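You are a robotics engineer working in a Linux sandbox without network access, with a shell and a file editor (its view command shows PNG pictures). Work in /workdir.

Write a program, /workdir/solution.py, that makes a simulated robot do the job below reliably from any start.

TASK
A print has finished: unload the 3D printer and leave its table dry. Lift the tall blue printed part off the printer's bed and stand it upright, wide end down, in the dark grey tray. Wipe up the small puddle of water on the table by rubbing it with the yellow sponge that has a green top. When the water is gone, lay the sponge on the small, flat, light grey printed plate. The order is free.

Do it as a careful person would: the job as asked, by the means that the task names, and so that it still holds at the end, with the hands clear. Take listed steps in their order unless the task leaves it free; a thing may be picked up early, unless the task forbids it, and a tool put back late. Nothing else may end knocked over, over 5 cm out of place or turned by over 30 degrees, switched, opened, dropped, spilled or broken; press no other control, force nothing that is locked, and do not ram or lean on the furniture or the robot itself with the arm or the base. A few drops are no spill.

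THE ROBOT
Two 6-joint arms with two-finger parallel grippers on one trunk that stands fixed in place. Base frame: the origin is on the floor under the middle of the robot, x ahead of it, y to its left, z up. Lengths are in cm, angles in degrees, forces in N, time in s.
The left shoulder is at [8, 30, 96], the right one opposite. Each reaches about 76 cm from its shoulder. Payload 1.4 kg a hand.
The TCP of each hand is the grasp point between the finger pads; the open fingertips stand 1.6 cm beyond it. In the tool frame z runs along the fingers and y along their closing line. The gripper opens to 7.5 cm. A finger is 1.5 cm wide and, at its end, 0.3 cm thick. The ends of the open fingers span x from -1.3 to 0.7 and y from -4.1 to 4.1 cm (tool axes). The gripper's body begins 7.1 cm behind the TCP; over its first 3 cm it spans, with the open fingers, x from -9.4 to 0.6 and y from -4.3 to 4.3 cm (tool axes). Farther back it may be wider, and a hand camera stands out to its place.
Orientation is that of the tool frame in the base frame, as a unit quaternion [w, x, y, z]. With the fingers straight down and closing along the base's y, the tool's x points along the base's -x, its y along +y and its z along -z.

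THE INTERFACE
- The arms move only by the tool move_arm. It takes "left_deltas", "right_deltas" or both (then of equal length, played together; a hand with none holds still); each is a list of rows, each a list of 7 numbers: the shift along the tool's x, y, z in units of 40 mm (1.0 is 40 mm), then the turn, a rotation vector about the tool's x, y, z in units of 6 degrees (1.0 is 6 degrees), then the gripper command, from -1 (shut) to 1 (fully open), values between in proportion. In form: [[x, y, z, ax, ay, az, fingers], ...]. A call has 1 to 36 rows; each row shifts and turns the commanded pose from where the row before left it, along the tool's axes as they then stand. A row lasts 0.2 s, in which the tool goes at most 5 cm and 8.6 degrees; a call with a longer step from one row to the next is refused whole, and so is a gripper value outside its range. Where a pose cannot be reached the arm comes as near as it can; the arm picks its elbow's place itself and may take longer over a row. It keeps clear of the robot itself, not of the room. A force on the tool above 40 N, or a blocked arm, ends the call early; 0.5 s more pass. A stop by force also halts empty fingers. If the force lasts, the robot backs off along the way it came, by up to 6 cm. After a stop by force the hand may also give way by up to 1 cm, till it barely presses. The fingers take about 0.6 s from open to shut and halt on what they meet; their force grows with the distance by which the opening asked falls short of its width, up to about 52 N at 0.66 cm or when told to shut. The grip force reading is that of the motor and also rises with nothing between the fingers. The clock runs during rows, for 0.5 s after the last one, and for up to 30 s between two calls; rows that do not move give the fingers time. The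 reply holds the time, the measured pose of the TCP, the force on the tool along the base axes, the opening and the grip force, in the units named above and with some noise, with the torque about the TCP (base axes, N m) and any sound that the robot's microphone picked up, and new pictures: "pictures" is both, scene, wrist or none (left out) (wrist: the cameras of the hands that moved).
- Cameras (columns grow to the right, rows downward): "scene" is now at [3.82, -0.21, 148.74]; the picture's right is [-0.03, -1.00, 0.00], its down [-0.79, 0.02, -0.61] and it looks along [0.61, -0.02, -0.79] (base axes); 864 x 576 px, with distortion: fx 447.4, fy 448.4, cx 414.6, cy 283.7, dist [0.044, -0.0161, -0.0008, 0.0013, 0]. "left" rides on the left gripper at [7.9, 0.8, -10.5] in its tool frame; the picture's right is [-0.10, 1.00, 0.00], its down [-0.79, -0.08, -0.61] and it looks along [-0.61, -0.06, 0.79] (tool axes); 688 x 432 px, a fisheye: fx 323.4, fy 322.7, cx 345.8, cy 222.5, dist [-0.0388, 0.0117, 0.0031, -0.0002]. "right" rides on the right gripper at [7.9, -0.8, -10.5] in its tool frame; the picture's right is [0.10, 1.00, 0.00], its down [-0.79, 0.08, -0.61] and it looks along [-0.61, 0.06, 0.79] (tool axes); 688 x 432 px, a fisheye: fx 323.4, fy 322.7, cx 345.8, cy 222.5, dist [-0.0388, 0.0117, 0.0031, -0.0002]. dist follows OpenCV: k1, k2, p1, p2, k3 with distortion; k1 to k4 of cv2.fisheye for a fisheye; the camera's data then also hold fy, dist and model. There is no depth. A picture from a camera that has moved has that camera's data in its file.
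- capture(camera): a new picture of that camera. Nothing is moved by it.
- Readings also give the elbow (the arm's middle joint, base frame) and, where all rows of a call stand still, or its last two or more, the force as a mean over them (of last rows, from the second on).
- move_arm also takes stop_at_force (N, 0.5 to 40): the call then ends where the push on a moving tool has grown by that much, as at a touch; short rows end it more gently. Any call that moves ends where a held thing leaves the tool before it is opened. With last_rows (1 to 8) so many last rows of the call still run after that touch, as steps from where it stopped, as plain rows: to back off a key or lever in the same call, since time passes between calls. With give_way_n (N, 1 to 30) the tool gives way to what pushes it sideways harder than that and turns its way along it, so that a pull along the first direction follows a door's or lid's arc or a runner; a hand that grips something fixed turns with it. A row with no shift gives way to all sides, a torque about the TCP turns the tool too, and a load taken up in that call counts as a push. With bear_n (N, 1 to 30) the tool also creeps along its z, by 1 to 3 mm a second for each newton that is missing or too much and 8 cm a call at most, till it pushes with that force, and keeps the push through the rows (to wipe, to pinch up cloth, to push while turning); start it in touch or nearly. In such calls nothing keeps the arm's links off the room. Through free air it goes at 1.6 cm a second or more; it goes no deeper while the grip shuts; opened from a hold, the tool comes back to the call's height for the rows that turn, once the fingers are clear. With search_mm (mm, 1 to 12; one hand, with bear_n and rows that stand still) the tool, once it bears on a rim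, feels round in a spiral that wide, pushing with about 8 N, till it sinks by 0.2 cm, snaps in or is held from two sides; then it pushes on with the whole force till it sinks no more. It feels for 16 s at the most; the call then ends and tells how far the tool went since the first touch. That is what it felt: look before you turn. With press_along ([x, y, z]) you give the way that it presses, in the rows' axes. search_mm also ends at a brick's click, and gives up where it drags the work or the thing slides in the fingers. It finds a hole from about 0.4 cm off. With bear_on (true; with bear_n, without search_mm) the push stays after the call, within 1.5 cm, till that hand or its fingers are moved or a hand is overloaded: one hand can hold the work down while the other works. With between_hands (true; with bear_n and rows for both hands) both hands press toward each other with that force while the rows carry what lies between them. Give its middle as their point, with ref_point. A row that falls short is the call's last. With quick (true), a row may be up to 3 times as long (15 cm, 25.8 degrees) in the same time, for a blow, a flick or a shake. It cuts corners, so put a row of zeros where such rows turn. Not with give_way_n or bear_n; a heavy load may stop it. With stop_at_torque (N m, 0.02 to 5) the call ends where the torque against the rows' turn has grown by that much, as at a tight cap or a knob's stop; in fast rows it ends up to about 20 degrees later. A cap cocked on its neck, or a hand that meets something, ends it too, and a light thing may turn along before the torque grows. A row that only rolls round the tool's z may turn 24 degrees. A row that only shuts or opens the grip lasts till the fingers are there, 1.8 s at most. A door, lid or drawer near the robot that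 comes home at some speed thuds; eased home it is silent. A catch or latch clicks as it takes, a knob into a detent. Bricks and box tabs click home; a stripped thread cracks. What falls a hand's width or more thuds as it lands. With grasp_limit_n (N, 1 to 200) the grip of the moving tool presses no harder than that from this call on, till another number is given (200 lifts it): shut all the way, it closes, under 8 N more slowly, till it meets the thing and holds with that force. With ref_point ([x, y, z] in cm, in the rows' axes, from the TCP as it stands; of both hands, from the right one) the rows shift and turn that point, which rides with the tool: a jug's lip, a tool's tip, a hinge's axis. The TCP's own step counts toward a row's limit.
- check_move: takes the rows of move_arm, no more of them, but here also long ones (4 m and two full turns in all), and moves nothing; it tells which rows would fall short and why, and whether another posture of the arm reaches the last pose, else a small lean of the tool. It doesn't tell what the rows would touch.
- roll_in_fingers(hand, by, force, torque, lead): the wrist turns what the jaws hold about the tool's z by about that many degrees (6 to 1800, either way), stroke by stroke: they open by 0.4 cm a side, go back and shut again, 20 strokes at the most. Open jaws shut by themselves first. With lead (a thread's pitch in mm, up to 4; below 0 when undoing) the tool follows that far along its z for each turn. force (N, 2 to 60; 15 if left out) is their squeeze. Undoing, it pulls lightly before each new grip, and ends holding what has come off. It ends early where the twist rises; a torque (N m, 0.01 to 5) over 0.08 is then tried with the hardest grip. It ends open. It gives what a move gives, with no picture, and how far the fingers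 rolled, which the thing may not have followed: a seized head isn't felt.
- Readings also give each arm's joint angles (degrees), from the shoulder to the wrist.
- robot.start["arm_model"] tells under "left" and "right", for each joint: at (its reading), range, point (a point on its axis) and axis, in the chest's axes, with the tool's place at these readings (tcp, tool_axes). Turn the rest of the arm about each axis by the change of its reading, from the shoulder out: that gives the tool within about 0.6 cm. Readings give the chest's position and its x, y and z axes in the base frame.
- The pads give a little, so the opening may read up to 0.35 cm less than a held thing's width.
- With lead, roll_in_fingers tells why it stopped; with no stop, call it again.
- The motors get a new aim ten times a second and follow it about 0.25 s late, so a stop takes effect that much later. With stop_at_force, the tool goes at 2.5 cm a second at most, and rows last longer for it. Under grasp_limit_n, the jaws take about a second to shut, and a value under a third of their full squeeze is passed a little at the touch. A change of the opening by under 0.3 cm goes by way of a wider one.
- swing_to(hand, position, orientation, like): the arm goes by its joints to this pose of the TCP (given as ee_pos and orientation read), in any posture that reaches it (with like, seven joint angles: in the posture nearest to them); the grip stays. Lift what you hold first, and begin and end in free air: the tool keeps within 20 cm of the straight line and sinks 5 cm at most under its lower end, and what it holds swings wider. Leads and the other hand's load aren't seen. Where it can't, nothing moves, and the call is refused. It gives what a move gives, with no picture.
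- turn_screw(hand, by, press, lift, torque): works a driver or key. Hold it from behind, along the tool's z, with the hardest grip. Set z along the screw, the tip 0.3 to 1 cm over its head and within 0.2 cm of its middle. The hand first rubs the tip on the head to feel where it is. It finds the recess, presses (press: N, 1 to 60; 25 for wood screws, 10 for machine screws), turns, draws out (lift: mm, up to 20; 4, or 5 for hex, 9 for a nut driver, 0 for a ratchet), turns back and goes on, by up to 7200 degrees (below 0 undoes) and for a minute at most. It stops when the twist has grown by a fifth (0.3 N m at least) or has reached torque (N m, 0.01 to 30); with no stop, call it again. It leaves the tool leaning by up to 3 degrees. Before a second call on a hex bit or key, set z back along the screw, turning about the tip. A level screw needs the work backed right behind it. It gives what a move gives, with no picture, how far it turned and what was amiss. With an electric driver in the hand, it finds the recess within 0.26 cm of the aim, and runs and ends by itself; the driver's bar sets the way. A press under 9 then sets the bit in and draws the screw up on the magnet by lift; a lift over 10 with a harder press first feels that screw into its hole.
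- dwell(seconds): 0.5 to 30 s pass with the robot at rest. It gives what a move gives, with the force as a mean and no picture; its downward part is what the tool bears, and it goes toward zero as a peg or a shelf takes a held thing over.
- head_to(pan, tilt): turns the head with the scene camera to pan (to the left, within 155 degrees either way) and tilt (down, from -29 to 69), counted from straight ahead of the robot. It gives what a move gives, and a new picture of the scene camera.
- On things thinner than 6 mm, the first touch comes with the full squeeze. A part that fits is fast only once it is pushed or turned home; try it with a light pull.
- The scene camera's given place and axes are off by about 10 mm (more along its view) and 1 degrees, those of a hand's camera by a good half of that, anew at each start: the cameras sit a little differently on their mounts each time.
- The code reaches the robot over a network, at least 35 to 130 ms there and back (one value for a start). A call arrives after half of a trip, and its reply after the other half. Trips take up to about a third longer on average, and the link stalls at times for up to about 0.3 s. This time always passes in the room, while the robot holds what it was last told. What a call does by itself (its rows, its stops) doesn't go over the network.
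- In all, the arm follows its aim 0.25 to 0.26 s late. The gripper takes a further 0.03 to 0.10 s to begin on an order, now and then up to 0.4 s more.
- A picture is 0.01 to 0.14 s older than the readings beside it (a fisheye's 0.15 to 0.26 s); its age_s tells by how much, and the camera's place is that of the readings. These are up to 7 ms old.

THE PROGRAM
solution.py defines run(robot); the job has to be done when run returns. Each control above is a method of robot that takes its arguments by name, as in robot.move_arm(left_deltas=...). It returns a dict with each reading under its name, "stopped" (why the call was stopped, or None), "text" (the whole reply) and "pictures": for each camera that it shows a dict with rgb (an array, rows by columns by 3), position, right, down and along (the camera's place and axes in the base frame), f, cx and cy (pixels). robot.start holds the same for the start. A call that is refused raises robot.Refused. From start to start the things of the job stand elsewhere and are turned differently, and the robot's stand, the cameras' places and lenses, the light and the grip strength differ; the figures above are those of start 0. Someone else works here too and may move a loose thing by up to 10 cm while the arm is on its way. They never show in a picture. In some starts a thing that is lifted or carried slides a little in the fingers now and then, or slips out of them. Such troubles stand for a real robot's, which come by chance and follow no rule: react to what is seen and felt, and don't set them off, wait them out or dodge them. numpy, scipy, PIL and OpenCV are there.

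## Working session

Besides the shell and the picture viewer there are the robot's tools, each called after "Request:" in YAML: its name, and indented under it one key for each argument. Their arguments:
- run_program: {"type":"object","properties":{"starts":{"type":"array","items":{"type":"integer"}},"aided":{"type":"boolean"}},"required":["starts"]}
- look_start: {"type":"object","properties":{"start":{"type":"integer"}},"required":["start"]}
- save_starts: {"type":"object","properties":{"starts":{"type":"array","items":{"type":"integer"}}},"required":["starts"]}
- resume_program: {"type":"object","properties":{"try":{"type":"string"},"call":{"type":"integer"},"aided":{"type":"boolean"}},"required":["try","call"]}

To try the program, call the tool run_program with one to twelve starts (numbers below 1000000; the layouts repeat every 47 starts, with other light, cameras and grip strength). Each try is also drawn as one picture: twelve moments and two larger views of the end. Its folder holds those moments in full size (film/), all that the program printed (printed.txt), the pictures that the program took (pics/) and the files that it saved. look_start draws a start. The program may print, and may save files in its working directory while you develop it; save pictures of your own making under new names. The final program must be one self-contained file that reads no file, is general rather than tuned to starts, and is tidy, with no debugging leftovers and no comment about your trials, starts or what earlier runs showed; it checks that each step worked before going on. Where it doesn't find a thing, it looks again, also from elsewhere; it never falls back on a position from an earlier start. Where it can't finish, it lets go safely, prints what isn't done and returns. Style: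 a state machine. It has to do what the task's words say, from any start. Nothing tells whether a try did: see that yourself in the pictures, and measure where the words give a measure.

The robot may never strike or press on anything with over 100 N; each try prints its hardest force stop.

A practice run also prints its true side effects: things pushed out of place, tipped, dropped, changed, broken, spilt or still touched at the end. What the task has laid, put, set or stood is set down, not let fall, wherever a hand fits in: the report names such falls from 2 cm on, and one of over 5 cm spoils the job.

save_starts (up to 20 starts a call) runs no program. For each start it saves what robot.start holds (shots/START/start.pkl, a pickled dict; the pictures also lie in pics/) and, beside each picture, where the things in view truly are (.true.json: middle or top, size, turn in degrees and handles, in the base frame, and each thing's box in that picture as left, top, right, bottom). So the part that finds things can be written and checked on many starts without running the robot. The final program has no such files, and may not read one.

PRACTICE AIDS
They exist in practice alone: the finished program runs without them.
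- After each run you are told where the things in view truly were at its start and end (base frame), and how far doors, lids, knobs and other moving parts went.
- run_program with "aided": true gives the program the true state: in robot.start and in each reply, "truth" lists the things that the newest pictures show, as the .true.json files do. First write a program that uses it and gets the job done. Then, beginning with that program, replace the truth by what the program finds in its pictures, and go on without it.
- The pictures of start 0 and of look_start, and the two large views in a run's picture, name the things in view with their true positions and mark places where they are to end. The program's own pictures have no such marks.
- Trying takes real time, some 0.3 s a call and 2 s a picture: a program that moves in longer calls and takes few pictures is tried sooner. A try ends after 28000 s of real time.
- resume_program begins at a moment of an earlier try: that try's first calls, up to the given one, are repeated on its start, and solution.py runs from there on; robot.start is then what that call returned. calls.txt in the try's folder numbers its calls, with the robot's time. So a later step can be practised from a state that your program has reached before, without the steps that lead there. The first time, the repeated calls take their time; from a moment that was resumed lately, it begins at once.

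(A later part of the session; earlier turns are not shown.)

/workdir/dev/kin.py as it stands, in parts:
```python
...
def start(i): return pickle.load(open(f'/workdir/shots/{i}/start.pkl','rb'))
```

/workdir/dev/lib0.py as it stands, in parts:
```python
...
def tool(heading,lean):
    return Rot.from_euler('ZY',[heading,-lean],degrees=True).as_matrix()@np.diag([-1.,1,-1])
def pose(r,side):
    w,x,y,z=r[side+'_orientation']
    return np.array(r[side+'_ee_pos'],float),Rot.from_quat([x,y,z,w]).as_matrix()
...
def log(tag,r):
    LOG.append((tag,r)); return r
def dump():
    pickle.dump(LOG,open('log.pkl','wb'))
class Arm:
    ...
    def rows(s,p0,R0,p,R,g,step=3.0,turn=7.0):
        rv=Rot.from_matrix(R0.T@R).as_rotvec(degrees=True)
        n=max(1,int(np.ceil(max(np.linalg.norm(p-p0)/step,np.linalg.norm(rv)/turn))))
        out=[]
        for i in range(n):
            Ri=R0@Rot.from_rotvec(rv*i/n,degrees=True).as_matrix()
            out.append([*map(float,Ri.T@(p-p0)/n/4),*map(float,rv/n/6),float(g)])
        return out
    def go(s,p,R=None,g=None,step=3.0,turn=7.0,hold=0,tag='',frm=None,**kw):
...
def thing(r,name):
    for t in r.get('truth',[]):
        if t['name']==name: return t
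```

```bash
cd /workdir; ls -R runs/004_start1 | head -60; head -c 3000 runs/004_start1/printed.txt; cat runs/004_start1/calls.txt | cut -c1-200
```

```text
runs/004_start1:
calls.txt
film
film.png
log.pkl
pics
printed.txt
solution.py

runs/004_start1/film:
00_0s.png
01_5s.png
02_9s.png
03_9s.png
04_13s.png
05_15s.png
06_17s.png
07_20s.png
08_22s.png
09_22s.png
10_23s.png
11_23s.png

runs/004_start1/pics:
000_left.json
000_left.png
000_right.json
000_right.png
000_scene.json
000_scene.png
007_left.json
007_left.png
007_scene.json
007_scene.png
010_left.json
010_left.png
010_scene.json
010_scene.png
011_scene.json
011_scene.png
012_left.json
012_left.png
012_scene.json
012_scene.png
013_left.json
013_left.png
013_scene.json
013_scene.png
014_left.json
014_left.png
014_scene.json
014_scene.png
015_scene.json
015_scene.png
<class 'list'> [{'name': 'blue printed part', 'centre': [81.0, 28.9, 105.8], 'size': [6.3, 6.3, 13.8], 'yaw': -90.0, 'tilt': 0, 'foot_top_z': [98.9, 112.7]}, {'name': 'finished parts tray', 'centre': [62.5, 18.6, 91.4], 'size': [20.0, 13.0, 2.8], 'yaw': 62.0, 'tilt': 0, 'foot_top_z': [90.0, 92.8]}, {'name': 'sponge', 'centre': [47.6, -24.7, 91.6], 'corners': [[52.9, -25.5, 92.9], [50.3, -20.1, 91.7], [42.3, -23.9, 90.3], [44.9, -29.3, 91.7]], 'top_z': 93.2}, {'name': 'grey printed plate', 'centre': [40.7, -4.8, 90.7], 'size': [11.0, 7.5, 1.4], 'yaw': 125.0, 'tilt': 0, 'foot_top_z': [90.0, 91.4]}, {'name': 'h
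[up] t=1.8 want [ 28.  30. 106.] got [ 28.36  30.01 103.13] d=[ 0.36  0.01 -2.87] rot=[0.  0.8 0. ] F=[-1.1, 1.2, -3.1] w=7.5 gf=0.1 q=[0.4, 0.5, 0.0, 92.4, 87.6, 90.5, -0.2] stop=None
[up] t=3.6 want [ 28. -32. 106.] got [ 28.53 -31.8  103.15] d=[ 0.53  0.2  -2.85] rot=[-0.    0.69 -0.12] F=[0.3, 0.3, -2.1] w=7.5 gf=0.0 q=[-3.6, 1.0, 0.0, 91.9, 87.6, 90.4, -3.5] stop=None
[same] t=4.5 want [ 28.  30. 106.] got [ 28.37  30.01 103.14] d=[ 0.37  0.01 -2.86] rot=[0.   0.69 0.  ] F=[-0.8, 0.1, -1.4] w=7.5 gf=0.1 q=[0.4, 0.5, 0.0, 92.4, 87.6, 90.5, -0.2] stop=None
[same] t=5.3 want [ 28.  30. 106.] got [ 28.38  30.01 103.15] d=[ 0.38  0.01 -2.85] rot=[0.   0.69 0.  ] F=[-0.3, 0.8, -2.2] w=7.5 gf=0.1 q=[0.4, 0.5, 0.0, 92.4, 87.6, 90.5, -0.2] stop=None
[same] t=6.1 want [ 28.  30. 106.] got [ 28.38  30.01 103.15] d=[ 0.38  0.01 -2.85] rot=[0.   0.69 0.  ] F=[-0.7, 1.8, -1.5] w=7.5 gf=0.0 q=[0.4, 0.5, 0.0, 92.4, 87.6, 90.5, -0.2] stop=None
[level] t=9.4 want [ 50.  20. 112.] got [ 50.07  20.2  109.79] d=[ 0.07  0.2  -2.21] rot=[-0.29 -0.43  0.19] F=[-1.2, -0.3, 1.2] w=7.5 gf=0.1 q=[14.1, -10.8, 0.0, 130.9, -28.6, 94.2, 0.3] stop=None
time: 9.4
left_ee_pos: [50.07, 20.2, 109.79]
left_orientation: [0.695, 0.06, 0.714, -0.061]
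left_wrist_force: [-1.2, -0.3, 1.2]
left_wrist_torque: [-0.04, 0.12, 0.03]
left_width: 7.5
left_gripper_force: 0.1
left_joint angles: [14.1, -10.8, 0.0, 130.9, -28.6, 94.2, 0.3]
left_elbow: [3.11, 30.71, 121.9]
right_ee_pos: [28.54, -31.81, 103.17]
right_orientation: [-0.004, 0.0, 1.0, -0.003]
right_wrist_force: [-0.3, 0.7, -2.2]
right_wrist_torque: [0.01, -0.05, -0.03]
right_width: 7.5
right_gripper_force: 0.0
right_joint angles: [-3.6, 1.0, 0.0, 91.9, 87.6, 90.4, -3.5]
right_elbow: [8.4, -30.1, 122.39]
left joints allow a turn about the tool's z of: [110.0, -110.0]
chest position: [0.0, 0.01, 96.01]
chest axes: [[1.0, 0.0, 0.0], [0.0, 1.0, 0.0], [0.0, 0.0, 1.0]]
head pan, tilt: [-12.0, 54.3]
[same] t=10.2 want [ 50.  20. 112.] got [ 50.06  20.18 109.78] d=[ 0.06  0.18 -2.22] rot=[-0.29 -0.43  0.19] F=[-0.7, 1.3, 2.4] w=7.5 gf=0.0 q=[14.1, -10.8, 0.0, 130.9, -28.6, 94.3, 0.3] stop=None
[same] t=11.0 want [ 50.  20. 112.] got [ 50.06  20.18 109.77] d=[ 0.06  0.18 -2.23] rot=[-0.29 -0.43  0.19] F=[-0.1, 1.5, 2.4] w=7.5 gf=0.0 q=[14.1, -10.8, 0.0, 130.9, -28.6, 94.3, 0.3] stop=None
[side] t=13.5 want [ 45.  -5. 115.] got [ 45.28  -41 1.8 s move_arm
2 3.6 s move_arm
3 4.5 s move_arm
4 5.3 s move_arm
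5 6.1 s move_arm
6 9.4 s move_arm
7 10.2 s move_arm
8 11.0 s move_arm
9 13.5 s move_arm
10 14.9 s head_to
11 17.0 s move_arm
12 20.2 s move_arm
13 21.7 s move_arm
14 23.0 s head_to
```

View /workdir/runs/004_start1/film.png

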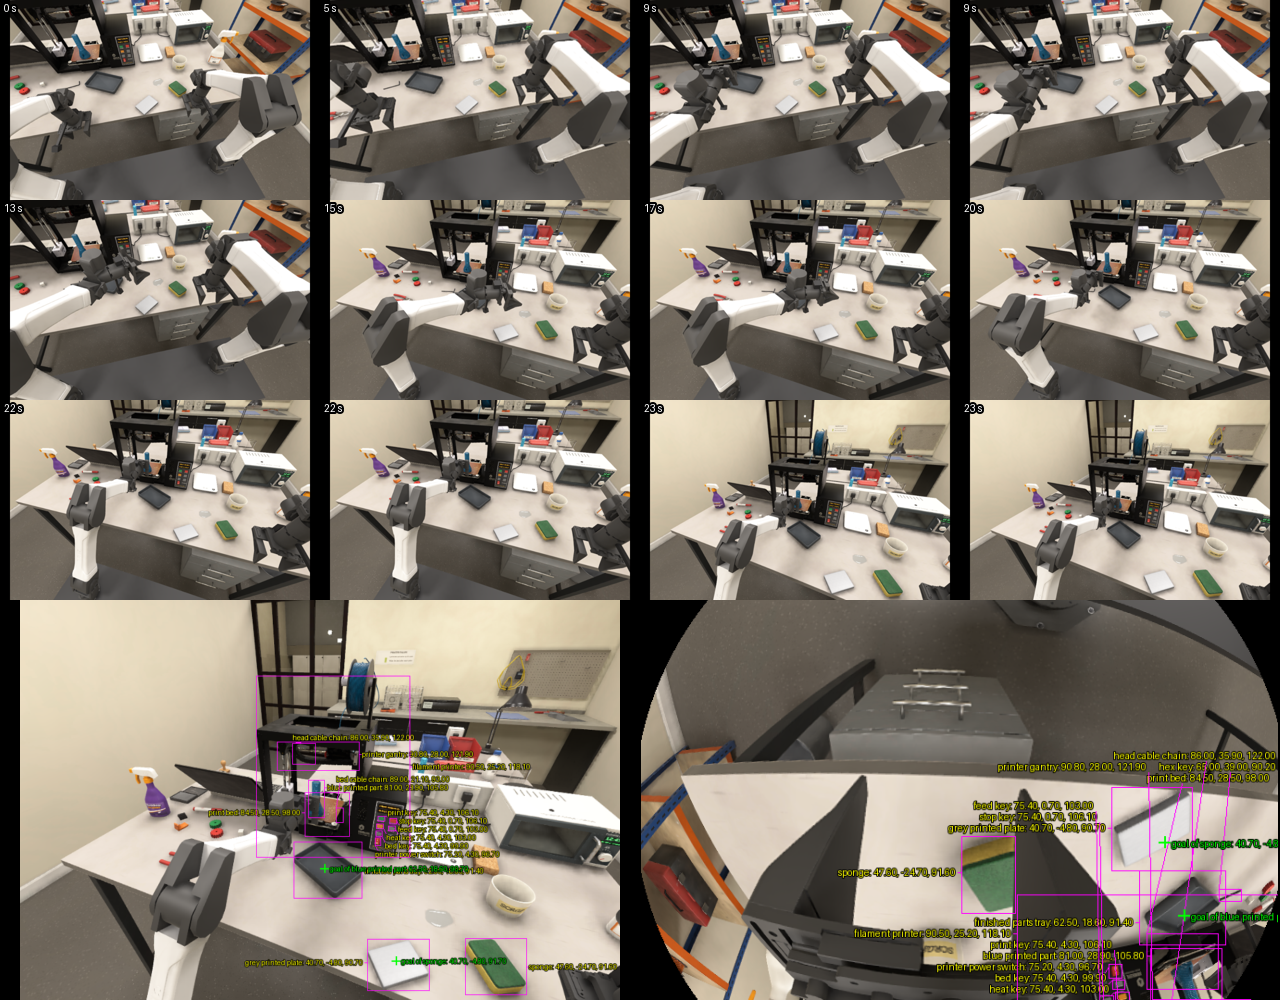

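```bash
cd /workdir; python3 - <<'E'
from PIL import Image
import numpy as np
d='runs/004_start1/pics/'
def g(im,ga=0.6): return Image.fromarray((255*(np.array(im.convert('RGB'))/255.)**ga).astype('uint8'))
M=Image.new('RGB',(1376,1300))
M.paste(g(Image.open(d+'010_scene.png').crop((190,110,420,310)).resize((688,598),Image.LANCZOS)).crop((0,60,688,496)),(0,0))
M.paste(g(Image.open(d+'012_scene.png').crop((380,170,610,370)).resize((688,598),Image.LANCZOS)).crop((0,60,688,496)),(688,0))
M.paste(g(Image.open(d+'012_left.png'),.8),(0,436))
M.paste(g(Image.open(d+'007_left.png'),.8),(688,436))
M.paste(g(Image.open(d+'013_left.png'),.8),(0,868))
M.paste(g(Image.open(d+'014_left.png'),.8),(688,868))
M.save('dev/z.jpg',quality=90)
E
```

```text
(no output)
```

View /workdir/dev/z.jpg

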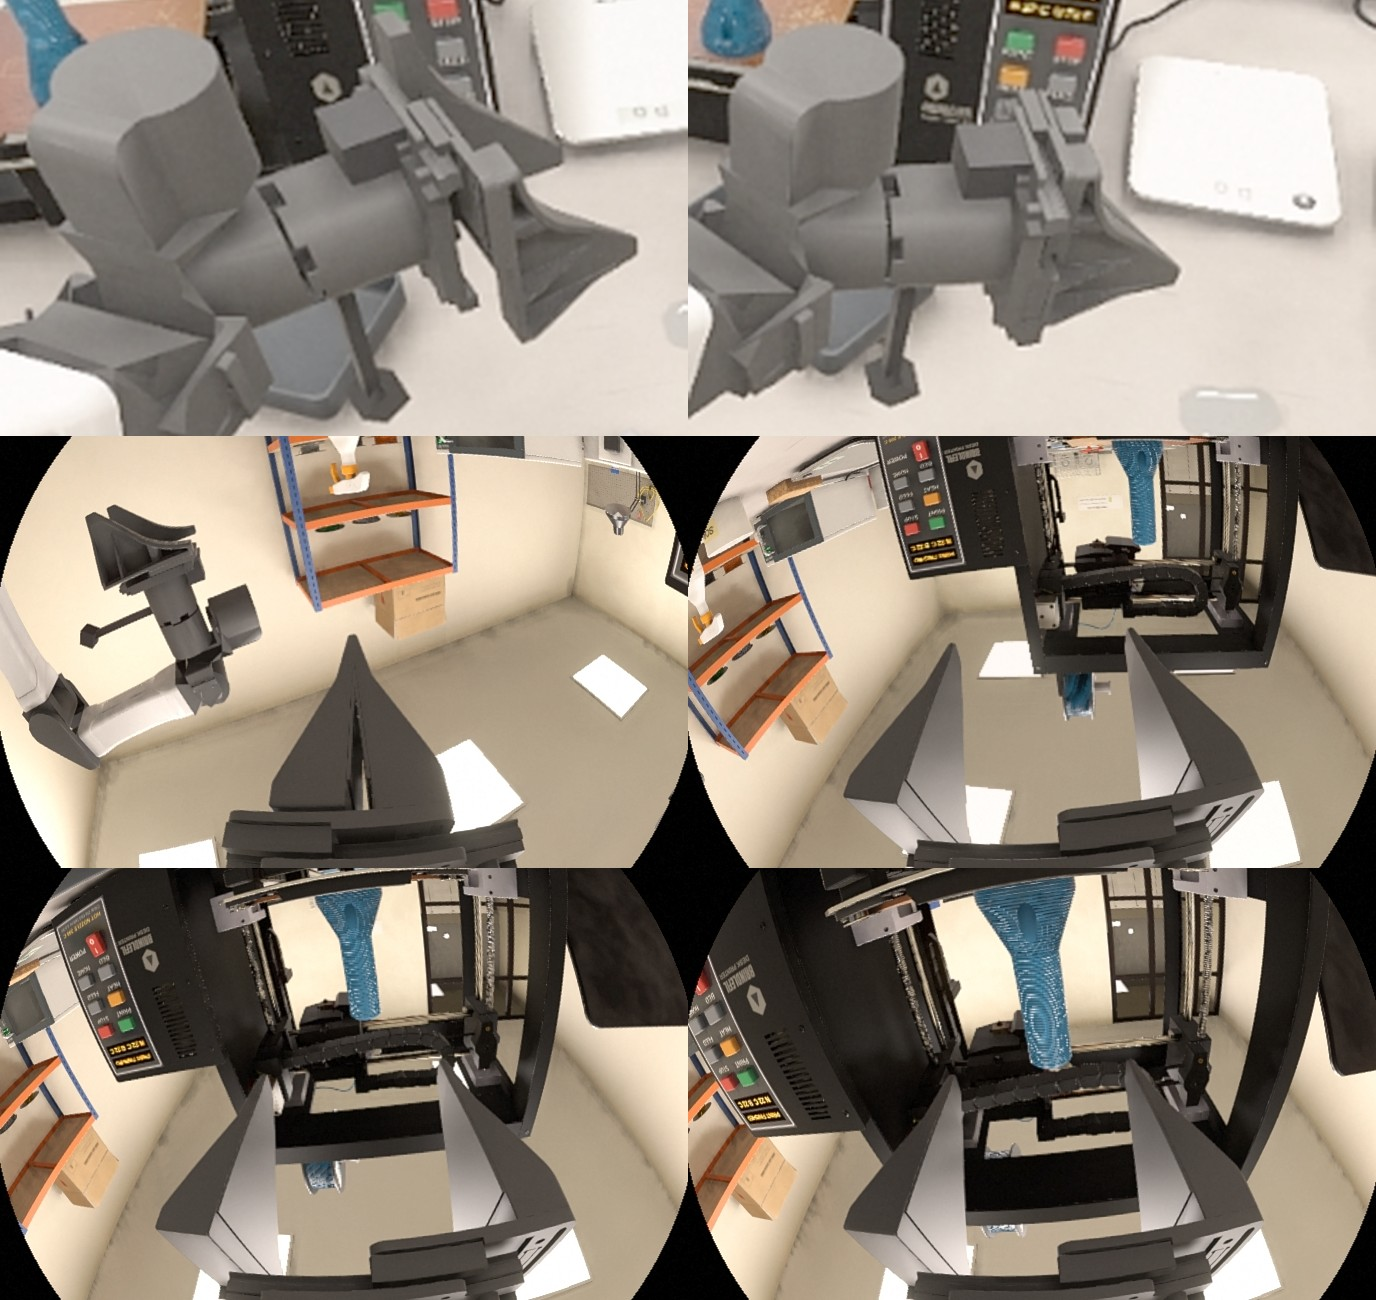

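```bash
cd /workdir; cat > dev/cam.py <<'E'
import numpy as np, cv2, pickle
np.set_printoptions(precision=2,suppress=True,linewidth=160)
class Cam:
    def __init__(s,p):
        s.rgb=p['rgb'];s.pos=np.array(p['position'],float)
        M=np.array([p['right'],p['down'],p['along']],float).T
        u,_,v=np.linalg.svd(M);s.R=u@v
        s.fx=p['f'];s.fy=p.get('fy',p['f']);s.cx=p['cx'];s.cy=p['cy'];s.d=np.array(p.get('dist',np.zeros(5)),float);s.fish=p.get('model')=='fisheye'
    def projc(s,c):
        x,y,z=c[...,0],c[...,1],c[...,2]
        if s.fish:
            r=np.hypot(x,y)+1e-9;t=np.arctan2(r,z);t2=t*t
            k=t*(1+t2*(s.d[0]+t2*(s.d[1]+t2*(s.d[2]+t2*s.d[3]))))/r
            u,v=x*k,y*k
        else:
            x=x/z;y=y/z;r2=x*x+y*y;k1,k2,p1,p2,k3=s.d
            k=1+r2*(k1+r2*(k2+r2*k3))
            u=x*k+2*p1*x*y+p2*(r2+2*x*x);v=y*k+p1*(r2+2*y*y)+2*p2*x*y
        return np.stack([s.fx*u+s.cx,s.fy*v+s.cy],-1)
    def proj(s,P): return s.projc((np.asarray(P,float)-s.pos)@s.R)
    def rayc(s,px):
        px=np.asarray(px,float);K=np.array([[s.fx,0,s.cx],[0,s.fy,s.cy],[0,0,1]])
        if s.fish:
            u=(px[...,0]-s.cx)/s.fx;v=(px[...,1]-s.cy)/s.fy;r=np.hypot(u,v)+1e-9;t=r.copy()
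            for _ in range(8):
                t2=t*t;t=r/(1+t2*(s.d[0]+t2*(s.d[1]+t2*(s.d[2]+t2*s.d[3]))))
            return np.stack([u/r*np.sin(t),v/r*np.sin(t),np.cos(t)],-1)
        n=cv2.undistortPoints(px.reshape(-1,1,2),K,s.d).reshape(px.shape)
        c=np.concatenate([n,np.ones(n.shape[:-1]+(1,))],-1)
        return c/np.linalg.norm(c,axis=-1,keepdims=True)
    def ray(s,px): return s.rayc(px)@s.R.T
    def onz(s,px,z):
        d=s.ray(px);return s.pos+d*((z-s.pos[2])/d[...,2:3])
E
cat > dev/a1.py <<'E'
from cam import *
import json
LOG=pickle.load(open('/workdir/runs/004_start1/log.pkl','rb'))
for tag,r in LOG:
    for c,p in r.get('pictures',{}).items():
        C=Cam(p)
        hsv=cv2.cvtColor(C.rgb,cv2.COLOR_RGB2HSV)
        m=((hsv[...,0]>92)&(hsv[...,0]<106)&(hsv[...,1]>90)&(hsv[...,2]>40)).astype('uint8')
        m=cv2.morphologyEx(m,cv2.MORPH_CLOSE,np.ones((3,3)))
        n,l,st,ce=cv2.connectedComponentsWithStats(m)
        if n<2: continue
        k=1+np.argmax(st[1:,4])
        print(tag,c,st[k],'top',C.proj([81,28.9,112.7]),'foot',C.proj([81,28.9,98.9]),C.pos)
print(LOG[-2][1]['truth'])
E
cd dev; python3 a1.py; python3 - <<'E'
from cam import *
from kin import *
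import os
# error of the cameras at the start, from the green sponge top and truth boxes
for i in range(0,8):
    s=start(i)
    for c in ['scene','left','right']:
        C=Cam(s['pictures'][c])
        for t in json.load(open(f'/workdir/shots/{i}/pics/000_{c}.true.json'))['things']:
            if t['name']=='grey printed plate':
                a=np.radians(t['yaw']);R=np.array([[np.cos(a),-np.sin(a),0],[np.sin(a),np.cos(a),0],[0,0,1]])
                P=np.array([[x,y,z] for x in(-.5,.5) for y in(-.5,.5) for z in(-.5,.5)])*t['size']@R.T+t['centre']
                u=C.proj(P);print(i,c,np.r_[u.min(0),u.max(0)]-t['box'])
E
```

```text
start scene [ 178  100   53   70 1315] top [177.    98.78] foot [211.22 161.18] [  3.38  -1.7  148.43]
start right [ 59 180   1   1   1] top [607.56 510.85] foot [594.51 457.12] [ 22.69 -30.87  98.95]
level scene [ 178  100   53   70 1316] top [177.02  98.76] foot [211.24 161.16] [  3.38  -1.7  148.43]
level left [ 426    5   47  104 2758] top [455.68  99.73] foot [453.81  -4.12] [ 39.74  22.77 102.13]
side scene [178  99  40  66 871] top [176.99  98.79] foot [211.21 161.2 ] [  3.39  -1.7  148.43]
head scene [385 153  21  56 766] top [389.64 151.11] foot [392.31 202.43] [  4.28   2.36 149.82]
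shut scene [385 153  21  56 763] top [389.69 151.13] foot [392.36 202.45] [  4.28   2.36 149.82]
pre scene [385 153  22  56 768] top [389.69 151.13] foot [392.36 202.45] [  4.28   2.36 149.82]
pre left [ 318   21   61  132 4459] top [353.99 141.1 ] foot [339.71  12.03] [49.22 29.82 99.24]
pre2 scene [549 108  15  26 217] top [389.68 151.12] foot [392.34 202.44] [  4.28   2.36 149.82]
pre2 left [ 288   10   95  191 9729] top [354.39 182.59] foot [333.15  -2.4 ] [59.79 29.7  99.78]
head scene [ 472   94   29   63 1300] top [423.03 260.93] foot [422.42 306.43] [  5.12   3.54 152.4 ]
[{'name': 'blue printed part', 'centre': [81.0, 28.9, 105.8], 'size': [6.3, 6.3, 13.8], 'yaw': -90.0, 'tilt': 0, 'foot_top_z': [98.9, 112.7]}, {'name': 'finished parts tray', 'centre': [62.5, 18.6, 91.4], 'size': [20.0, 13.0, 2.8], 'yaw': 62.0, 'tilt': 0, 'foot_top_z': [90.0, 92.8]}, {'name': 'sponge', 'centre': [47.6, -24.7, 91.6], 'corners': [[52.9, -25.5, 92.9], [50.3, -20.1, 91.7], [42.3, -23.9, 90.3], [44.9, -29.3, 91.7]], 'top_z': 93.2}, {'name': 'grey printed plate', 'centre': [40.7, -4.8, 90.7], 'size': [11.0, 7.5, 1.4], 'yaw': 125.0, 'tilt': 0, 'foot_top_z': [90.0, 91.4]}, {'name': 'print bed', 'centre': [84.5, 28.5, 98.0], 'handles': [[76.0, 28.8, 98.5]], 'moves': 'slides', 'axis': [-1.0, 0.0, 0.0], 'now': 17.0, 'shut_open': [0.0, 17.0]}, {'name': 'hex key', 'centre': [65.0, 39.0, 90.2], 'size': [9.5, 3.6, 0.5], 'yaw': -78.0, 'tilt': 0, 'foot_top_z': [90.0, 90.5], 'handles': [[63.3, 39.6, 90.2]]}, {'name': 'head cable chain', 'centre': [86.0, 35.9, 122.0], 'moves': 'slides', 'axis': [0.0, 1.0, 0.0], 'now': 0.0, 'shut_open': [0.0, 5.5]}, {'name': 'bed cable chain', 'centre': [89.0, 21.1, 93.0], 'moves': 'slides', 'axis': [-1.0, 0.0, 0.0], 'now': 8.5, 'shut_open': [0.0, 8.5]}, {'name': 'print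 key', 'centre': [75.4, 4.3, 106.1], 'handles': [[75.0, 4.3, 106.1]], 'moves': 'slides', 'axis': [1.0, 0.0, 0.0], 'now': -0.0, 'shut_open': [0.0, 0.3]}, {'name': 'printer gantry', 'centre': [90.8, 28.0, 121.9], 'moves': 'slides', 'axis': [0.0, 0.0, -1.0], 'now': 0.0, 'shut_open': [0.0, 16.8]}, {'name': 'heat key', 'centre': [75.4, 4.3, 103.0], 'handles': [[75.0, 4.3, 103.0]], 'moves': 'slides', 'axis': [1.0, 0.0, 0.0], 'now': -0.0, 'shut_open': [0.0, 0.3]}, {'name': 'bed key', 'centre': [75.4, 4.3, 99.9], 'handles': [[75.0, 4.3, 99.9]], 'moves': 'slides', 'axis': [1.0, 0.0, 0.0], 'now': -0.0, 'shut_open': [0.0, 0.3]}, {'name': 'printer power switch', 'centre': [75.2, 4.3, 96.7], 'handles': [[74.8, 4.3, 96.8]], 'moves': 'turns', 'axis': [0.0, 1.0, 0.0], 'pivot': [75.5, 4.3, 96.6], 'now': 14.0, 'shut_open': [-14.0, 14.0]}, {'name': 'filament printer', 'centre': [90.5, 25.2, 118.1], 'size': [54.8, 29.8, 56.2], 'yaw': -90.0, 'tilt': 0, 'foot_top_z': [90.0, 146.2]}, {'name': 'stop key', 'centre': [75.4, 0.7, 106.1], 'handles': [[75.0, 0.7, 106.1]], 'moves': 'slides', 'axis': [1.0, 0.0, 0.0], 'now': -0.0, 'shut_open': [0.0, 0.3]}, {'name': 'feed key', 'centre': [75.4, 0.7, 103.0], 'handles': [[75.0, 0.7, 103.0]], 'moves': 'slides', 'axis': [1.0, 0.0, 0.0], 'now': -0.0, 'shut_open': [0.0, 0.3]}]
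0 scene [-11.06   0.59 -14.7   -2.62]
0 left [ 0.17 -6.2  -2.8  -8.  ]
0 right [ -0.53  -7.72  -3.85 -10.31]
1 scene [-4.19 -0.36 -3.31  0.72]
1 left [ -7.03 -14.58 -21.36 -21.44]
1 right [ 4.52 12.3  -0.6   3.65]
2 scene [-6.46 10.01 -4.84 13.5 ]
2 left [12.94  0.55 12.75 -4.5 ]
2 right [-2.04 24.06  0.3  21.3 ]
3 scene [8.78 1.4  7.25 0.63]
3 left [-10.45   5.32 -17.23  -4.77]
3 right [ -6.31   8.89 -12.87  -0.61]
4 scene [-5.45  1.25 -6.74  1.64]
4 left [ -9.67   5.58 -11.56  10.02]
4 right [ 18.5  -16.39  28.32 -20.41]
5 scene [-1.26  1.15 -1.84  1.22]
5 left [ 6.21 11.23  6.66  4.64]
5 right [ 2.56 -5.32  0.14 -6.56]
6 scene [-0.81  2.66 -1.82  2.73]
6 left [ 8.2  11.08  3.5   2.96]
6 right [-3.03 20.08 -9.17 -3.72]
7 scene [0.28 2.19 3.47 7.38]
7 left [3.52 8.07 0.96 2.89]
7 right [ 4.73 20.33 -0.32 10.52]
```

```bash
cd /workdir/dev; cat > a2.py <<'E'
from cam import *
LOG=pickle.load(open('/workdir/runs/004_start1/log.pkl','rb'))
out=[]
for tag,r in LOG:
    if tag in('level','pre','pre2'):
        C=Cam(r['pictures']['left'])
        d=np.array([81,28.9,0])-C.pos;d[2]=0;d/=np.linalg.norm(d);side=np.array([d[1],-d[0],0])
        a,h=np.meshgrid(np.arange(-5,5,.025),np.arange(15,-2,-.025))
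        P=np.array([81,28.9,98.9])+a[...,None]*side+h[...,None]*np.array([0,0,1])
        u=C.proj(P).astype('float32')
        im=cv2.remap(C.rgb,u[...,0],u[...,1],cv2.INTER_CUBIC)
        for k in range(0,17): cv2.line(im,(0,k*40),(15,k*40),(255,0,0));cv2.putText(im,str(15-k),(16,k*40+4),0,.4,(255,0,0))
        for k in range(0,11): cv2.line(im,(k*40,0),(k*40,15),(255,0,0))
        out.append(im)
cv2.imwrite('z.jpg',np.hstack(out)[...,::-1])
E
python3 a2.py
```

```text
(no output)
```

View /workdir/dev/z.jpg

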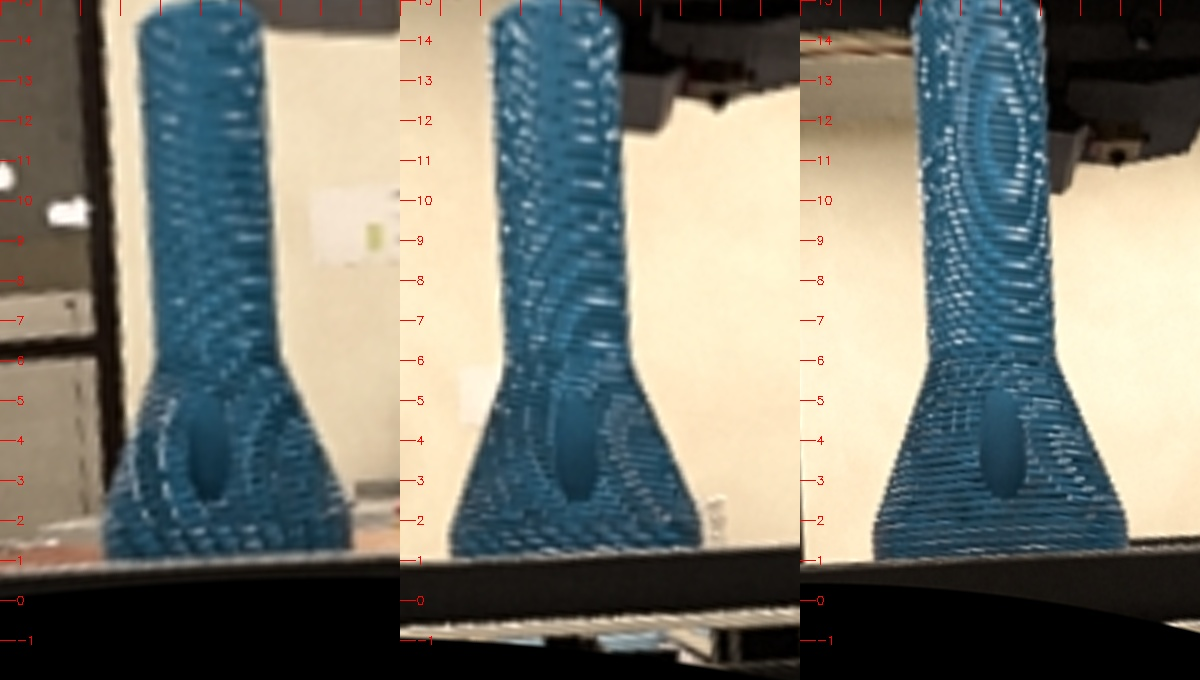

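```bash
cd /workdir; cat >> dev/lib0.py <<'E'
def rel(A,p,R=None,**kw):
    pm,Rm=pose(A.r,A.side)
    return A.go(p,Rm if R is None else R,frm=(pm,Rm),**kw)
E
cat > dev/e2.py <<'E'
def run(robot):
    log('start',robot.start)
    P=np.array(thing(robot.start,'blue printed part')['centre']);T=np.array(thing(robot.start,'finished parts tray')['centre'])
    L=Arm(robot,'left');Rr=Arm(robot,'right')
    try:
        L.go([28,30,102],tag='up')
        hd=np.degrees(np.arctan2(P[1]-30,P[0]-6));u=np.array([np.cos(np.radians(hd)),np.sin(np.radians(hd)),0])
        R=tool(hd,90);G=np.array([P[0],P[1],108.])
        rel(L,G-20*u,R,tag='pre')
        for k in range(6): L.go(L.p+[0,0,.1],tag='tiny')
        rel(L,G-10*u,R,tag='pre',pictures='wrist')
        rel(L,G-10*u,R,tag='pre')
        for z in (106,108,110):
          for ln in (85,90,95):
            pm,Rm=pose(L.r,'left')
            c=robot.check_move(left_deltas=L.rows(pm,Rm,np.array([P[0],P[1],z]),tool(hd,ln),1,step=50,turn=50))
            print(z,ln,c['text'][:400].replace('\n',' | '))
        rel(L,G-5*u,R,tag='pre',pictures='wrist')
        rel(L,G-2*u,R,tag='in',step=1.5)
        rel(L,G-1*u,R,tag='in',step=1.5)
        rel(L,G,R,tag='in',step=1.5,pictures='wrist')
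        L.go(L.p,g=-1,hold=4,tag='shut',pictures='both')
        L.go(L.p+[0,0,2]-u*.8,step=.5,tag='lift',pictures='both')
        L.go(L.p-u*12,step=1.5,tag='out',pictures='both')
        hd=np.degrees(np.arctan2(T[1]-30,T[0]-6))
        rel(L,[T[0],T[1],107],tool(hd,85),step=2,tag='over',pictures='both')
        for k in range(8):
            L.go(L.p-[0,0,1],step=.5,hold=2,tag='down',pictures='wrist' if k>4 else 'none')
            print(thing(L.r,'blue printed part'))
        L.go(L.p,g=1,hold=4,tag='open',pictures='both')
        L.go(L.p-L.R[:,2]*8+[0,0,2],tag='back',pictures='both')
    finally:
        dump()
E
cat dev/lib0.py dev/e2.py > solution.py
```

```text
(no output)
```

Request:
run_program:
  starts: [18]
  aided: true

```text
start 18: the program ran to its end; ended at 42 s after 37 calls; force stops 0; side effects: sponge was laid on the spill, not wiped over it; picture: runs/005_start18/film.png
truly, at the start (base frame, cm): blue printed part middle [81.0, 18.9, 105.8], turned -90.0 degrees; finished parts tray middle [63.1, -10.6, 91.4], turned -169.0 degrees; sponge middle [39.6, -45.2, 91.6]; grey printed plate middle [43.0, -22.4, 90.7], turned 102.0 degrees; pliers middle [47.2, 54.9, 90.8], turned -90.0 degrees; hex key middle [65.0, 29.0, 90.2], turned -78.0 degrees; scrap tub middle [68.0, -42.0, 93.5], turned -90.0 degrees; printed test cube middle [68.5, 46.0, 91.0], turned 21.0 degrees; printed gear middle [65.0, 55.0, 90.8], turned -90.0 degrees
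truly, at the end (base frame, cm): blue printed part middle [67.2, -12.8, 97.3], turned -122.0 degrees; finished parts tray middle [63.1, -10.6, 91.4], turned -169.0 degrees; sponge middle [39.6, -45.2, 91.6]; grey printed plate middle [43.0, -22.4, 90.7], turned 102.0 degrees; heat key middle [75.4, -5.7, 103.0], slid to -0.0 (shut 0.0, open 0.3); bed key middle [75.4, -5.7, 99.9], slid to -0.0 (shut 0.0, open 0.3); feed key middle [75.4, -9.3, 103.0], slid to -0.0 (shut 0.0, open 0.3); print key middle [75.4, -5.7, 106.1], slid to -0.0 (shut 0.0, open 0.3); home key middle [75.4, -9.3, 99.9], slid to -0.0 (shut 0.0, open 0.3); stop key middle [75.4, -9.3, 106.1], slid to -0.0 (shut 0.0, open 0.3); printer power switch middle [75.2, -5.7, 96.7], turned to 14.0 degrees (shut -14.0, open 14.0); filament printer middle [90.5, 15.2, 118.1], turned -90.0 degrees; bench scale tare button middle [79.9, -30.5, 91.9], slid to -0.0 (shut 0.0, open 0.2); hex key middle [65.0, 29.0, 90.2], turned -78.0 degrees; print bed middle [84.5, 18.5, 98.0], slid to 17.0 (shut 0.0, open 17.0); bed cable chain middle [89.0, 11.1, 93.0], slid to 8.5 (shut 0.0, open 8.5)
truly, parts that move: print bed slides from 0 (shut) to 170 (open) mm: 170 at the start, 169.9 to 170 on the way, 170 at the end; head cable chain slides from 0 (shut) to 55 (open) mm: 0 at the start, 0 to 0 on the way, 0 at the end; print key slides from 0 (shut) to 3 (open) mm: -0 at the start, -0 to -0 on the way, -0 at the end; heat key slides from 0 (shut) to 3 (open) mm: -0 at the start, -0 to -0 on the way, -0 at the end; bed key slides from 0 (shut) to 3 (open) mm: -0 at the start, -0 to -0 on the way, -0 at the end; printer gantry slides from 0 (shut) to 168 (open) mm: 0 at the start, 0 to 0.1 on the way, 0.1 at the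 end; printer power switch turns from -14 (shut) to 14 (open) degrees: 14 at the start, 14 to 14 on the way, 14 at the end; bed cable chain slides from 0 (shut) to 85 (open) mm: 85 at the start, 85 to 85 on the way, 85 at the end
'foot_top_z': [97.5, 112.6]}
[down] t=31.1 want [ 63.1 -10.6 104. ] got [ 62.85 -10.51 105.34] d=[-0.25  0.09  1.34] rot=[ 0.17 -0.89  0.13] F=[1.1, -0.4, 1.3] w=3.04 gf=54.2 q=[35.6, 46.3, 0.0, 63.5, -15.5, 90.4, -0.7] stop=None
{'name': 'blue printed part', 'centre': [64.0, -11.5, 103.9], 'size': [6.3, 6.3, 13.8], 'yaw': -118.0, 'tilt': 21, 'foot_top_z': [96.3, 111.5]}
[down] t=32.5 want [ 63.1 -10.6 103. ] got [ 62.89 -10.5  104.51] d=[-0.21  0.1   1.51] rot=[ 0.12 -1.04  0.13] F=[1.1, -0.7, 2.0] w=3.04 gf=54.0 q=[35.6, 46.7, 0.0, 64.9, -17.3, 90.4, -0.7] stop=None
{'name': 'blue printed part', 'centre': [64.1, -11.5, 103.1], 'size': [6.3, 6.3, 13.8], 'yaw': -118.0, 'tilt': 22, 'foot_top_z': [95.5, 110.7]}
[down] t=33.9 want [ 63.1 -10.6 102. ] got [ 62.89 -10.54 103.54] d=[-0.21  0.06  1.54] rot=[ 0.12 -1.04  0.13] F=[0.2, 0.5, 1.7] w=3.04 gf=53.8 q=[35.6, 47.1, 0.0, 66.3, -19.1, 90.4, -0.7] stop=None
{'name': 'blue printed part', 'centre': [64.1, -11.5, 102.1], 'size': [6.3, 6.3, 13.8], 'yaw': -118.0, 'tilt': 21, 'foot_top_z': [94.5, 109.7]}
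[down] t=35.4 want [ 63.1 -10.6 101. ] got [ 62.95 -10.5  102.54] d=[-0.15  0.1   1.54] rot=[ 0.12 -1.04  0.13] F=[-0.3, -0.1, 0.8] w=3.04 gf=53.9 q=[35.6, 47.7, 0.0, 67.6, -21.0, 90.4, -0.7] stop=None
{'name': 'blue printed part', 'centre': [64.1, -11.6, 101.1], 'size': [6.3, 6.3, 13.8], 'yaw': -118.0, 'tilt': 21, 'foot_top_z': [93.5, 108.7]}
[down] t=36.8 want [ 63.1 -10.6 100. ] got [ 63.04 -10.57 101.62] d=[-0.06  0.03  1.62] rot=[ 0.12 -1.04  0.13] F=[-1.0, 0.2, 1.4] w=3.04 gf=54.6 q=[35.6, 48.5, 0.0, 68.3, -22.6, 90.4, -0.7] stop=None
{'name': 'blue printed part', 'centre': [64.2, -11.6, 100.2], 'size': [6.3, 6.3, 13.8], 'yaw': -118.0, 'tilt': 22, 'foot_top_z': [92.6, 107.7]}
[down] t=38.2 want [ 63.1 -10.6  99. ] got [ 63.06 -10.63 100.66] d=[-0.04 -0.03  1.66] rot=[ 0.02 -1.1   0.23] F=[0.5, 0.1, 0.6] w=3.04 gf=54.3 q=[35.6, 49.3, 0.0, 69.2, -24.4, 90.4, -0.7] stop=None
{'name': 'blue printed part', 'centre': [64.2, -11.7, 99.2], 'size': [6.3, 6.3, 13.8], 'yaw': -118.0, 'tilt': 22, 'foot_top_z': [91.6, 106.8]}
[open] t=40.2 want [ 63.1 -10.6  99. ] got [ 63.21 -10.72 101.26] d=[ 0.11 -0.12  2.26] rot=[-0.61 -2.51  0.04] F=[0.9, -0.3, 1.1] w=7.49 gf=0.0 q=[35.6, 49.3, 0.0, 69.3, -26.1, 90.3, -0.9] stop=None
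[back] t=41.5 want [ 56.6   -5.98 101.7 ] got [ 56.72  -6.13 102.63] d=[ 0.12 -0.15  0.93] rot=[-0.31 -2.1   0.04] F=[6.6, -4.7, 0.2] w=7.49 gf=0.0 q=[35.6, 30.8, 0.0, 97.1, -34.7, 90.2, -0.9] stop=None
```

```bash
cd /workdir; head -32 runs/005_start18/printed.txt | cut -c1-330
```

```text
[up] t=1.6 want [ 28.  30. 102.] got [ 27.96  29.99 101.68] d=[-0.04 -0.01 -0.32] rot=[-0.11  0.57 -0.11] F=[-0.7, 0.0, -1.8] w=7.49 gf=0.1 q=[0.4, -0.8, 0.0, 97.1, 84.3, 90.4, -0.2] stop=None
[pre] t=4.8 want [ 61.22  21.83 108.  ] got [ 61.1   22.03 108.65] d=[-0.12  0.2   0.65] rot=[-0.01 -0.08  0.47] F=[-3.0, 1.3, 1.1] w=7.49 gf=0.1 q=[8.3, 13.0, 0.0, 111.0, -34.1, 90.3, -0.1] stop=None
[tiny] t=5.7 want [ 61.22  21.83 108.1 ] got [ 61.09  22.03 108.67] d=[-0.13  0.2   0.57] rot=[-0.01 -0.08  0.31] F=[-2.3, 1.4, -0.5] w=7.49 gf=0.0 q=[8.3, 13.0, 0.0, 111.0, -34.1, 90.3, 0.0] stop=None
[tiny] t=6.5 want [ 61.22  21.83 108.2 ] got [ 61.1   22.03 108.67] d=[-0.12  0.2   0.47] rot=[-0.01 -0.08  0.31] F=[-1.9, 1.8, 0.1] w=7.49 gf=0.1 q=[8.3, 13.0, 0.0, 110.9, -34.1, 90.3, 0.0] stop=None
[tiny] t=7.3 want [ 61.22  21.83 108.3 ] got [ 61.09  22.04 108.69] d=[-0.13  0.21  0.39] rot=[ 0.07 -0.09  0.39] F=[-1.7, -0.2, -1.2] w=7.49 gf=0.1 q=[8.3, 13.0, 0.0, 110.9, -34.1, 90.3, -0.1] stop=None
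[tiny] t=8.1 want [ 61.22  21.83 108.4 ] got [ 61.08  22.03 108.71] d=[-0.14  0.2   0.31] rot=[-0.02 -0.24  0.31] F=[-2.7, 1.5, -2.9] w=7.49 gf=0.0 q=[8.3, 13.0, 0.0, 110.9, -34.1, 90.3, -0.1] stop=None
[tiny] t=8.9 want [ 61.22  21.83 108.5 ] got [ 61.12  22.   108.83] d=[-0.1   0.17  0.33] rot=[ 0.06 -0.25  0.39] F=[-2.9, 0.4, -1.4] w=7.49 gf=0.0 q=[8.3, 13.0, 0.0, 110.8, -34.1, 90.3, -0.1] stop=None
[tiny] t=9.7 want [ 61.22  21.83 108.6 ] got [ 61.14  22.01 108.89] d=[-0.08  0.18  0.29] rot=[-0.03 -0.4   0.31] F=[-2.5, 1.8, -1.7] w=7.49 gf=0.0 q=[8.3, 13.0, 0.0, 110.7, -34.1, 90.3, -0.1] stop=None
[pre] t=11.2 want [ 71.11  20.36 108.  ] got [ 70.97  20.57 108.99] d=[-0.14  0.21  0.99] rot=[-0.05 -0.73  0.15] F=[-5.7, 1.1, -0.2] w=7.49 gf=0.0 q=[8.2, 34.1, 0.0, 80.6, -25.3, 89.9, 0.0] stop=None
[pre] t=12.0 want [ 71.11  20.36 108.  ] got [ 71.17  20.4  107.95] d=[ 0.06  0.04 -0.05] rot=[0.09 0.16 0.06] F=[-4.9, 0.5, 0.4] w=7.49 gf=0.1 q=[8.4, 35.0, 0.0, 80.6, -25.3, 90.0, 0.0] stop=None
106 85 left hand would fall short: row 1 (row 1: the arm is stretched; short by 1.4 cm and 1.0 degrees; no clear posture reaches the last pose from here)
106 90 left hand would fall short: row 1 (row 1: the arm is stretched; short by 0.3 cm and 0.0 degrees; no clear posture reaches the last pose from here)
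106 95 every row is in reach
108 85 left hand would fall short: row 1 (row 1: the arm is stretched; short by 1.9 cm and 1.0 degrees; no clear posture reaches the last pose from here)
108 90 left hand would fall short: row 1 (row 1: the arm is stretched; short by 0.9 cm and 0.0 degrees; no clear posture reaches the last pose from here)
108 95 every row is in reach
110 85 left hand would fall short: row 1 (row 1: the arm is stretched; short by 2.6 cm and 1.0 degrees; no clear posture reaches the last pose from here)
110 90 left hand would fall short: row 1 (row 1: the arm is stretched; short by 1.6 cm and 0.0 degrees; no clear posture reaches the last pose from here)
110 95 left hand would fall short: row 1 (row 1: the arm is stretched; short by 0.6 cm and 0.0 degrees; no clear posture reaches the last pose from here)
[pre] t=14.1 want [ 76.05  19.63 108.  ] got [ 75.95  19.64 108.18] d=[-0.1   0.01  0.18] rot=[ 0.07 -0.09 -0.09] F=[-13.6, 2.8, -3.5] w=7.49 gf=0.0 q=[8.4, 47.6, 0.0, 59.1, -16.8, 90.0, 0.0] stop=None
[in] t=15.3 want [ 79.02  19.19 108.  ] got [ 79.1   19.14 107.89] d=[ 0.08 -0.05 -0.11] rot=[ 0.07 -0.09 -0.09] F=[-12.6, 1.9, -2.2] w=7.49 gf=0.1 q=[8.4, 59.8, 0.0, 37.3, -7.1, 90.0, 0.0] stop=None
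[in] t=16.1 want [ 80.01  19.05 108.  ] got [ 80.06  18.99 106.93] d=[ 0.05 -0.06 -1.07] rot=[ 0.24  1.12 -0.02] F=[-1.3, 0.3, -0.9] w=7.49 gf=0.2 q=[8.5, 67.6, 0.0, 22.9, 0.7, 90.0, 0.0] stop=None
[in] t=16.9 want [ 81.   18.9 108. ] got [ 80.13  18.98 108.68] d=[-0.87  0.08  0.68] rot=[-0.15 -0.96 -0.1 ] F=[-6.6, 0.3, 0.7] w=7.49 gf=0.1 q=[8.4, 69.3, 0.0, 17.6, 2.1, 90.0, 0.0] stop=None
[shut] t=19.0 want [ 81.   18.9 108. ] got [ 80.38  18.9  107.09] d=[-0.62  0.   -0.91] rot=[-0.16  0.09 -0.01] F=[4.1, 0.5, -0.2] w=3.08 gf=53.9 q=[8.5, 70.1, 0.0, 18.6, 1.4, 90.1, 0.2] stop=None
[lift] t=20.7 want [ 80.21  19.02 110.  ] got [ 79.7   18.91 107.45] d=[-0.51 -0.11 -2.55] rot=[0.06 1.95 0.06] F=[10.9, -1.7, -1.6] w=3.04 gf=54.0 q=[8.6, 66.4, 0.0, 23.3, 2.2, 90.2, 0.2] stop=None
[out] t=23.0 want [ 68.34  20.77 110.  ] got [ 67.68  20.75 108.  ] d=[-0.66 -0.02 -2.  ] rot=[ 0.18  2.42 -0.02] F=[8.7, 0.0, 0.5] w=3.04 gf=54.0 q=[8.6, 27.2, 0.0, 90.4, -25.1, 90.1, 0.2] stop=None
[over] t=26.8 want [ 63.1 -10.6 107. ] got [ 62.77 -10.36 108.03] d=[-0.33  0.24  1.03] rot=[ 0.1  -1.12  0.1 ] F=[-5.9, 4.1, -3.8] w=3.04 gf=54.1 q=[35.5, 45.4, 0.0, 59.3, -10.5, 90.3, -0.7] stop=None
[down] t=28.2 want [ 63.1 -10.6 106. ] got [ 62.79 -10.45 107.42] d=[-0.31  0.15  1.42] rot=[ 0.05 -1.02  0.21] F=[1.1, 0.0, 0.5] w=3.04 gf=54.1 q=[35.6, 45.6, 0.0, 60.2, -11.6, 90.4, -0.7] stop=None
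{'name': 'blue printed part', 'centre': [64.0, -11.4, 106.0], 'size': [6.3, 6.3, 13.8], 'yaw': -118.0, 'tilt': 22, 'foot_top_z': [98.4, 113.6]}
[down] t=29.7 want [ 63.1 -10.6 105. ] got [ 62.79 -10.48 106.51] d=[-0.31  0.12  1.51] rot=[ 0.12 -1.04  0.13] F=[0.3, 0.0, 0.7] w=3.04 gf=53.7 q=[35.6, 45.8, 0.0, 61.9, -13.5, 90.4, -0.7] stop=None
{'name': 'blue printed part', 'centre': [64.0, -11.5, 105.1], 'size': [6.3, 6.3, 13.8], 'yaw': -118.0, 'tilt': 22, 'foot_top_z': [97.5, 112.6]}
[down] t=31.1 want [ 63.1 -10.6 104. ] got [ 62.85 -10.51 105.34] d=[-0.25  0.09  1.34] rot=[ 0.17 -0.89  0.13] F=[1.1, -0.4, 1.3] w=3.04 gf=54.2 q=[35.6, 46.3, 0.0, 63.5, -15.5, 90.4, -0.7] stop=None
```

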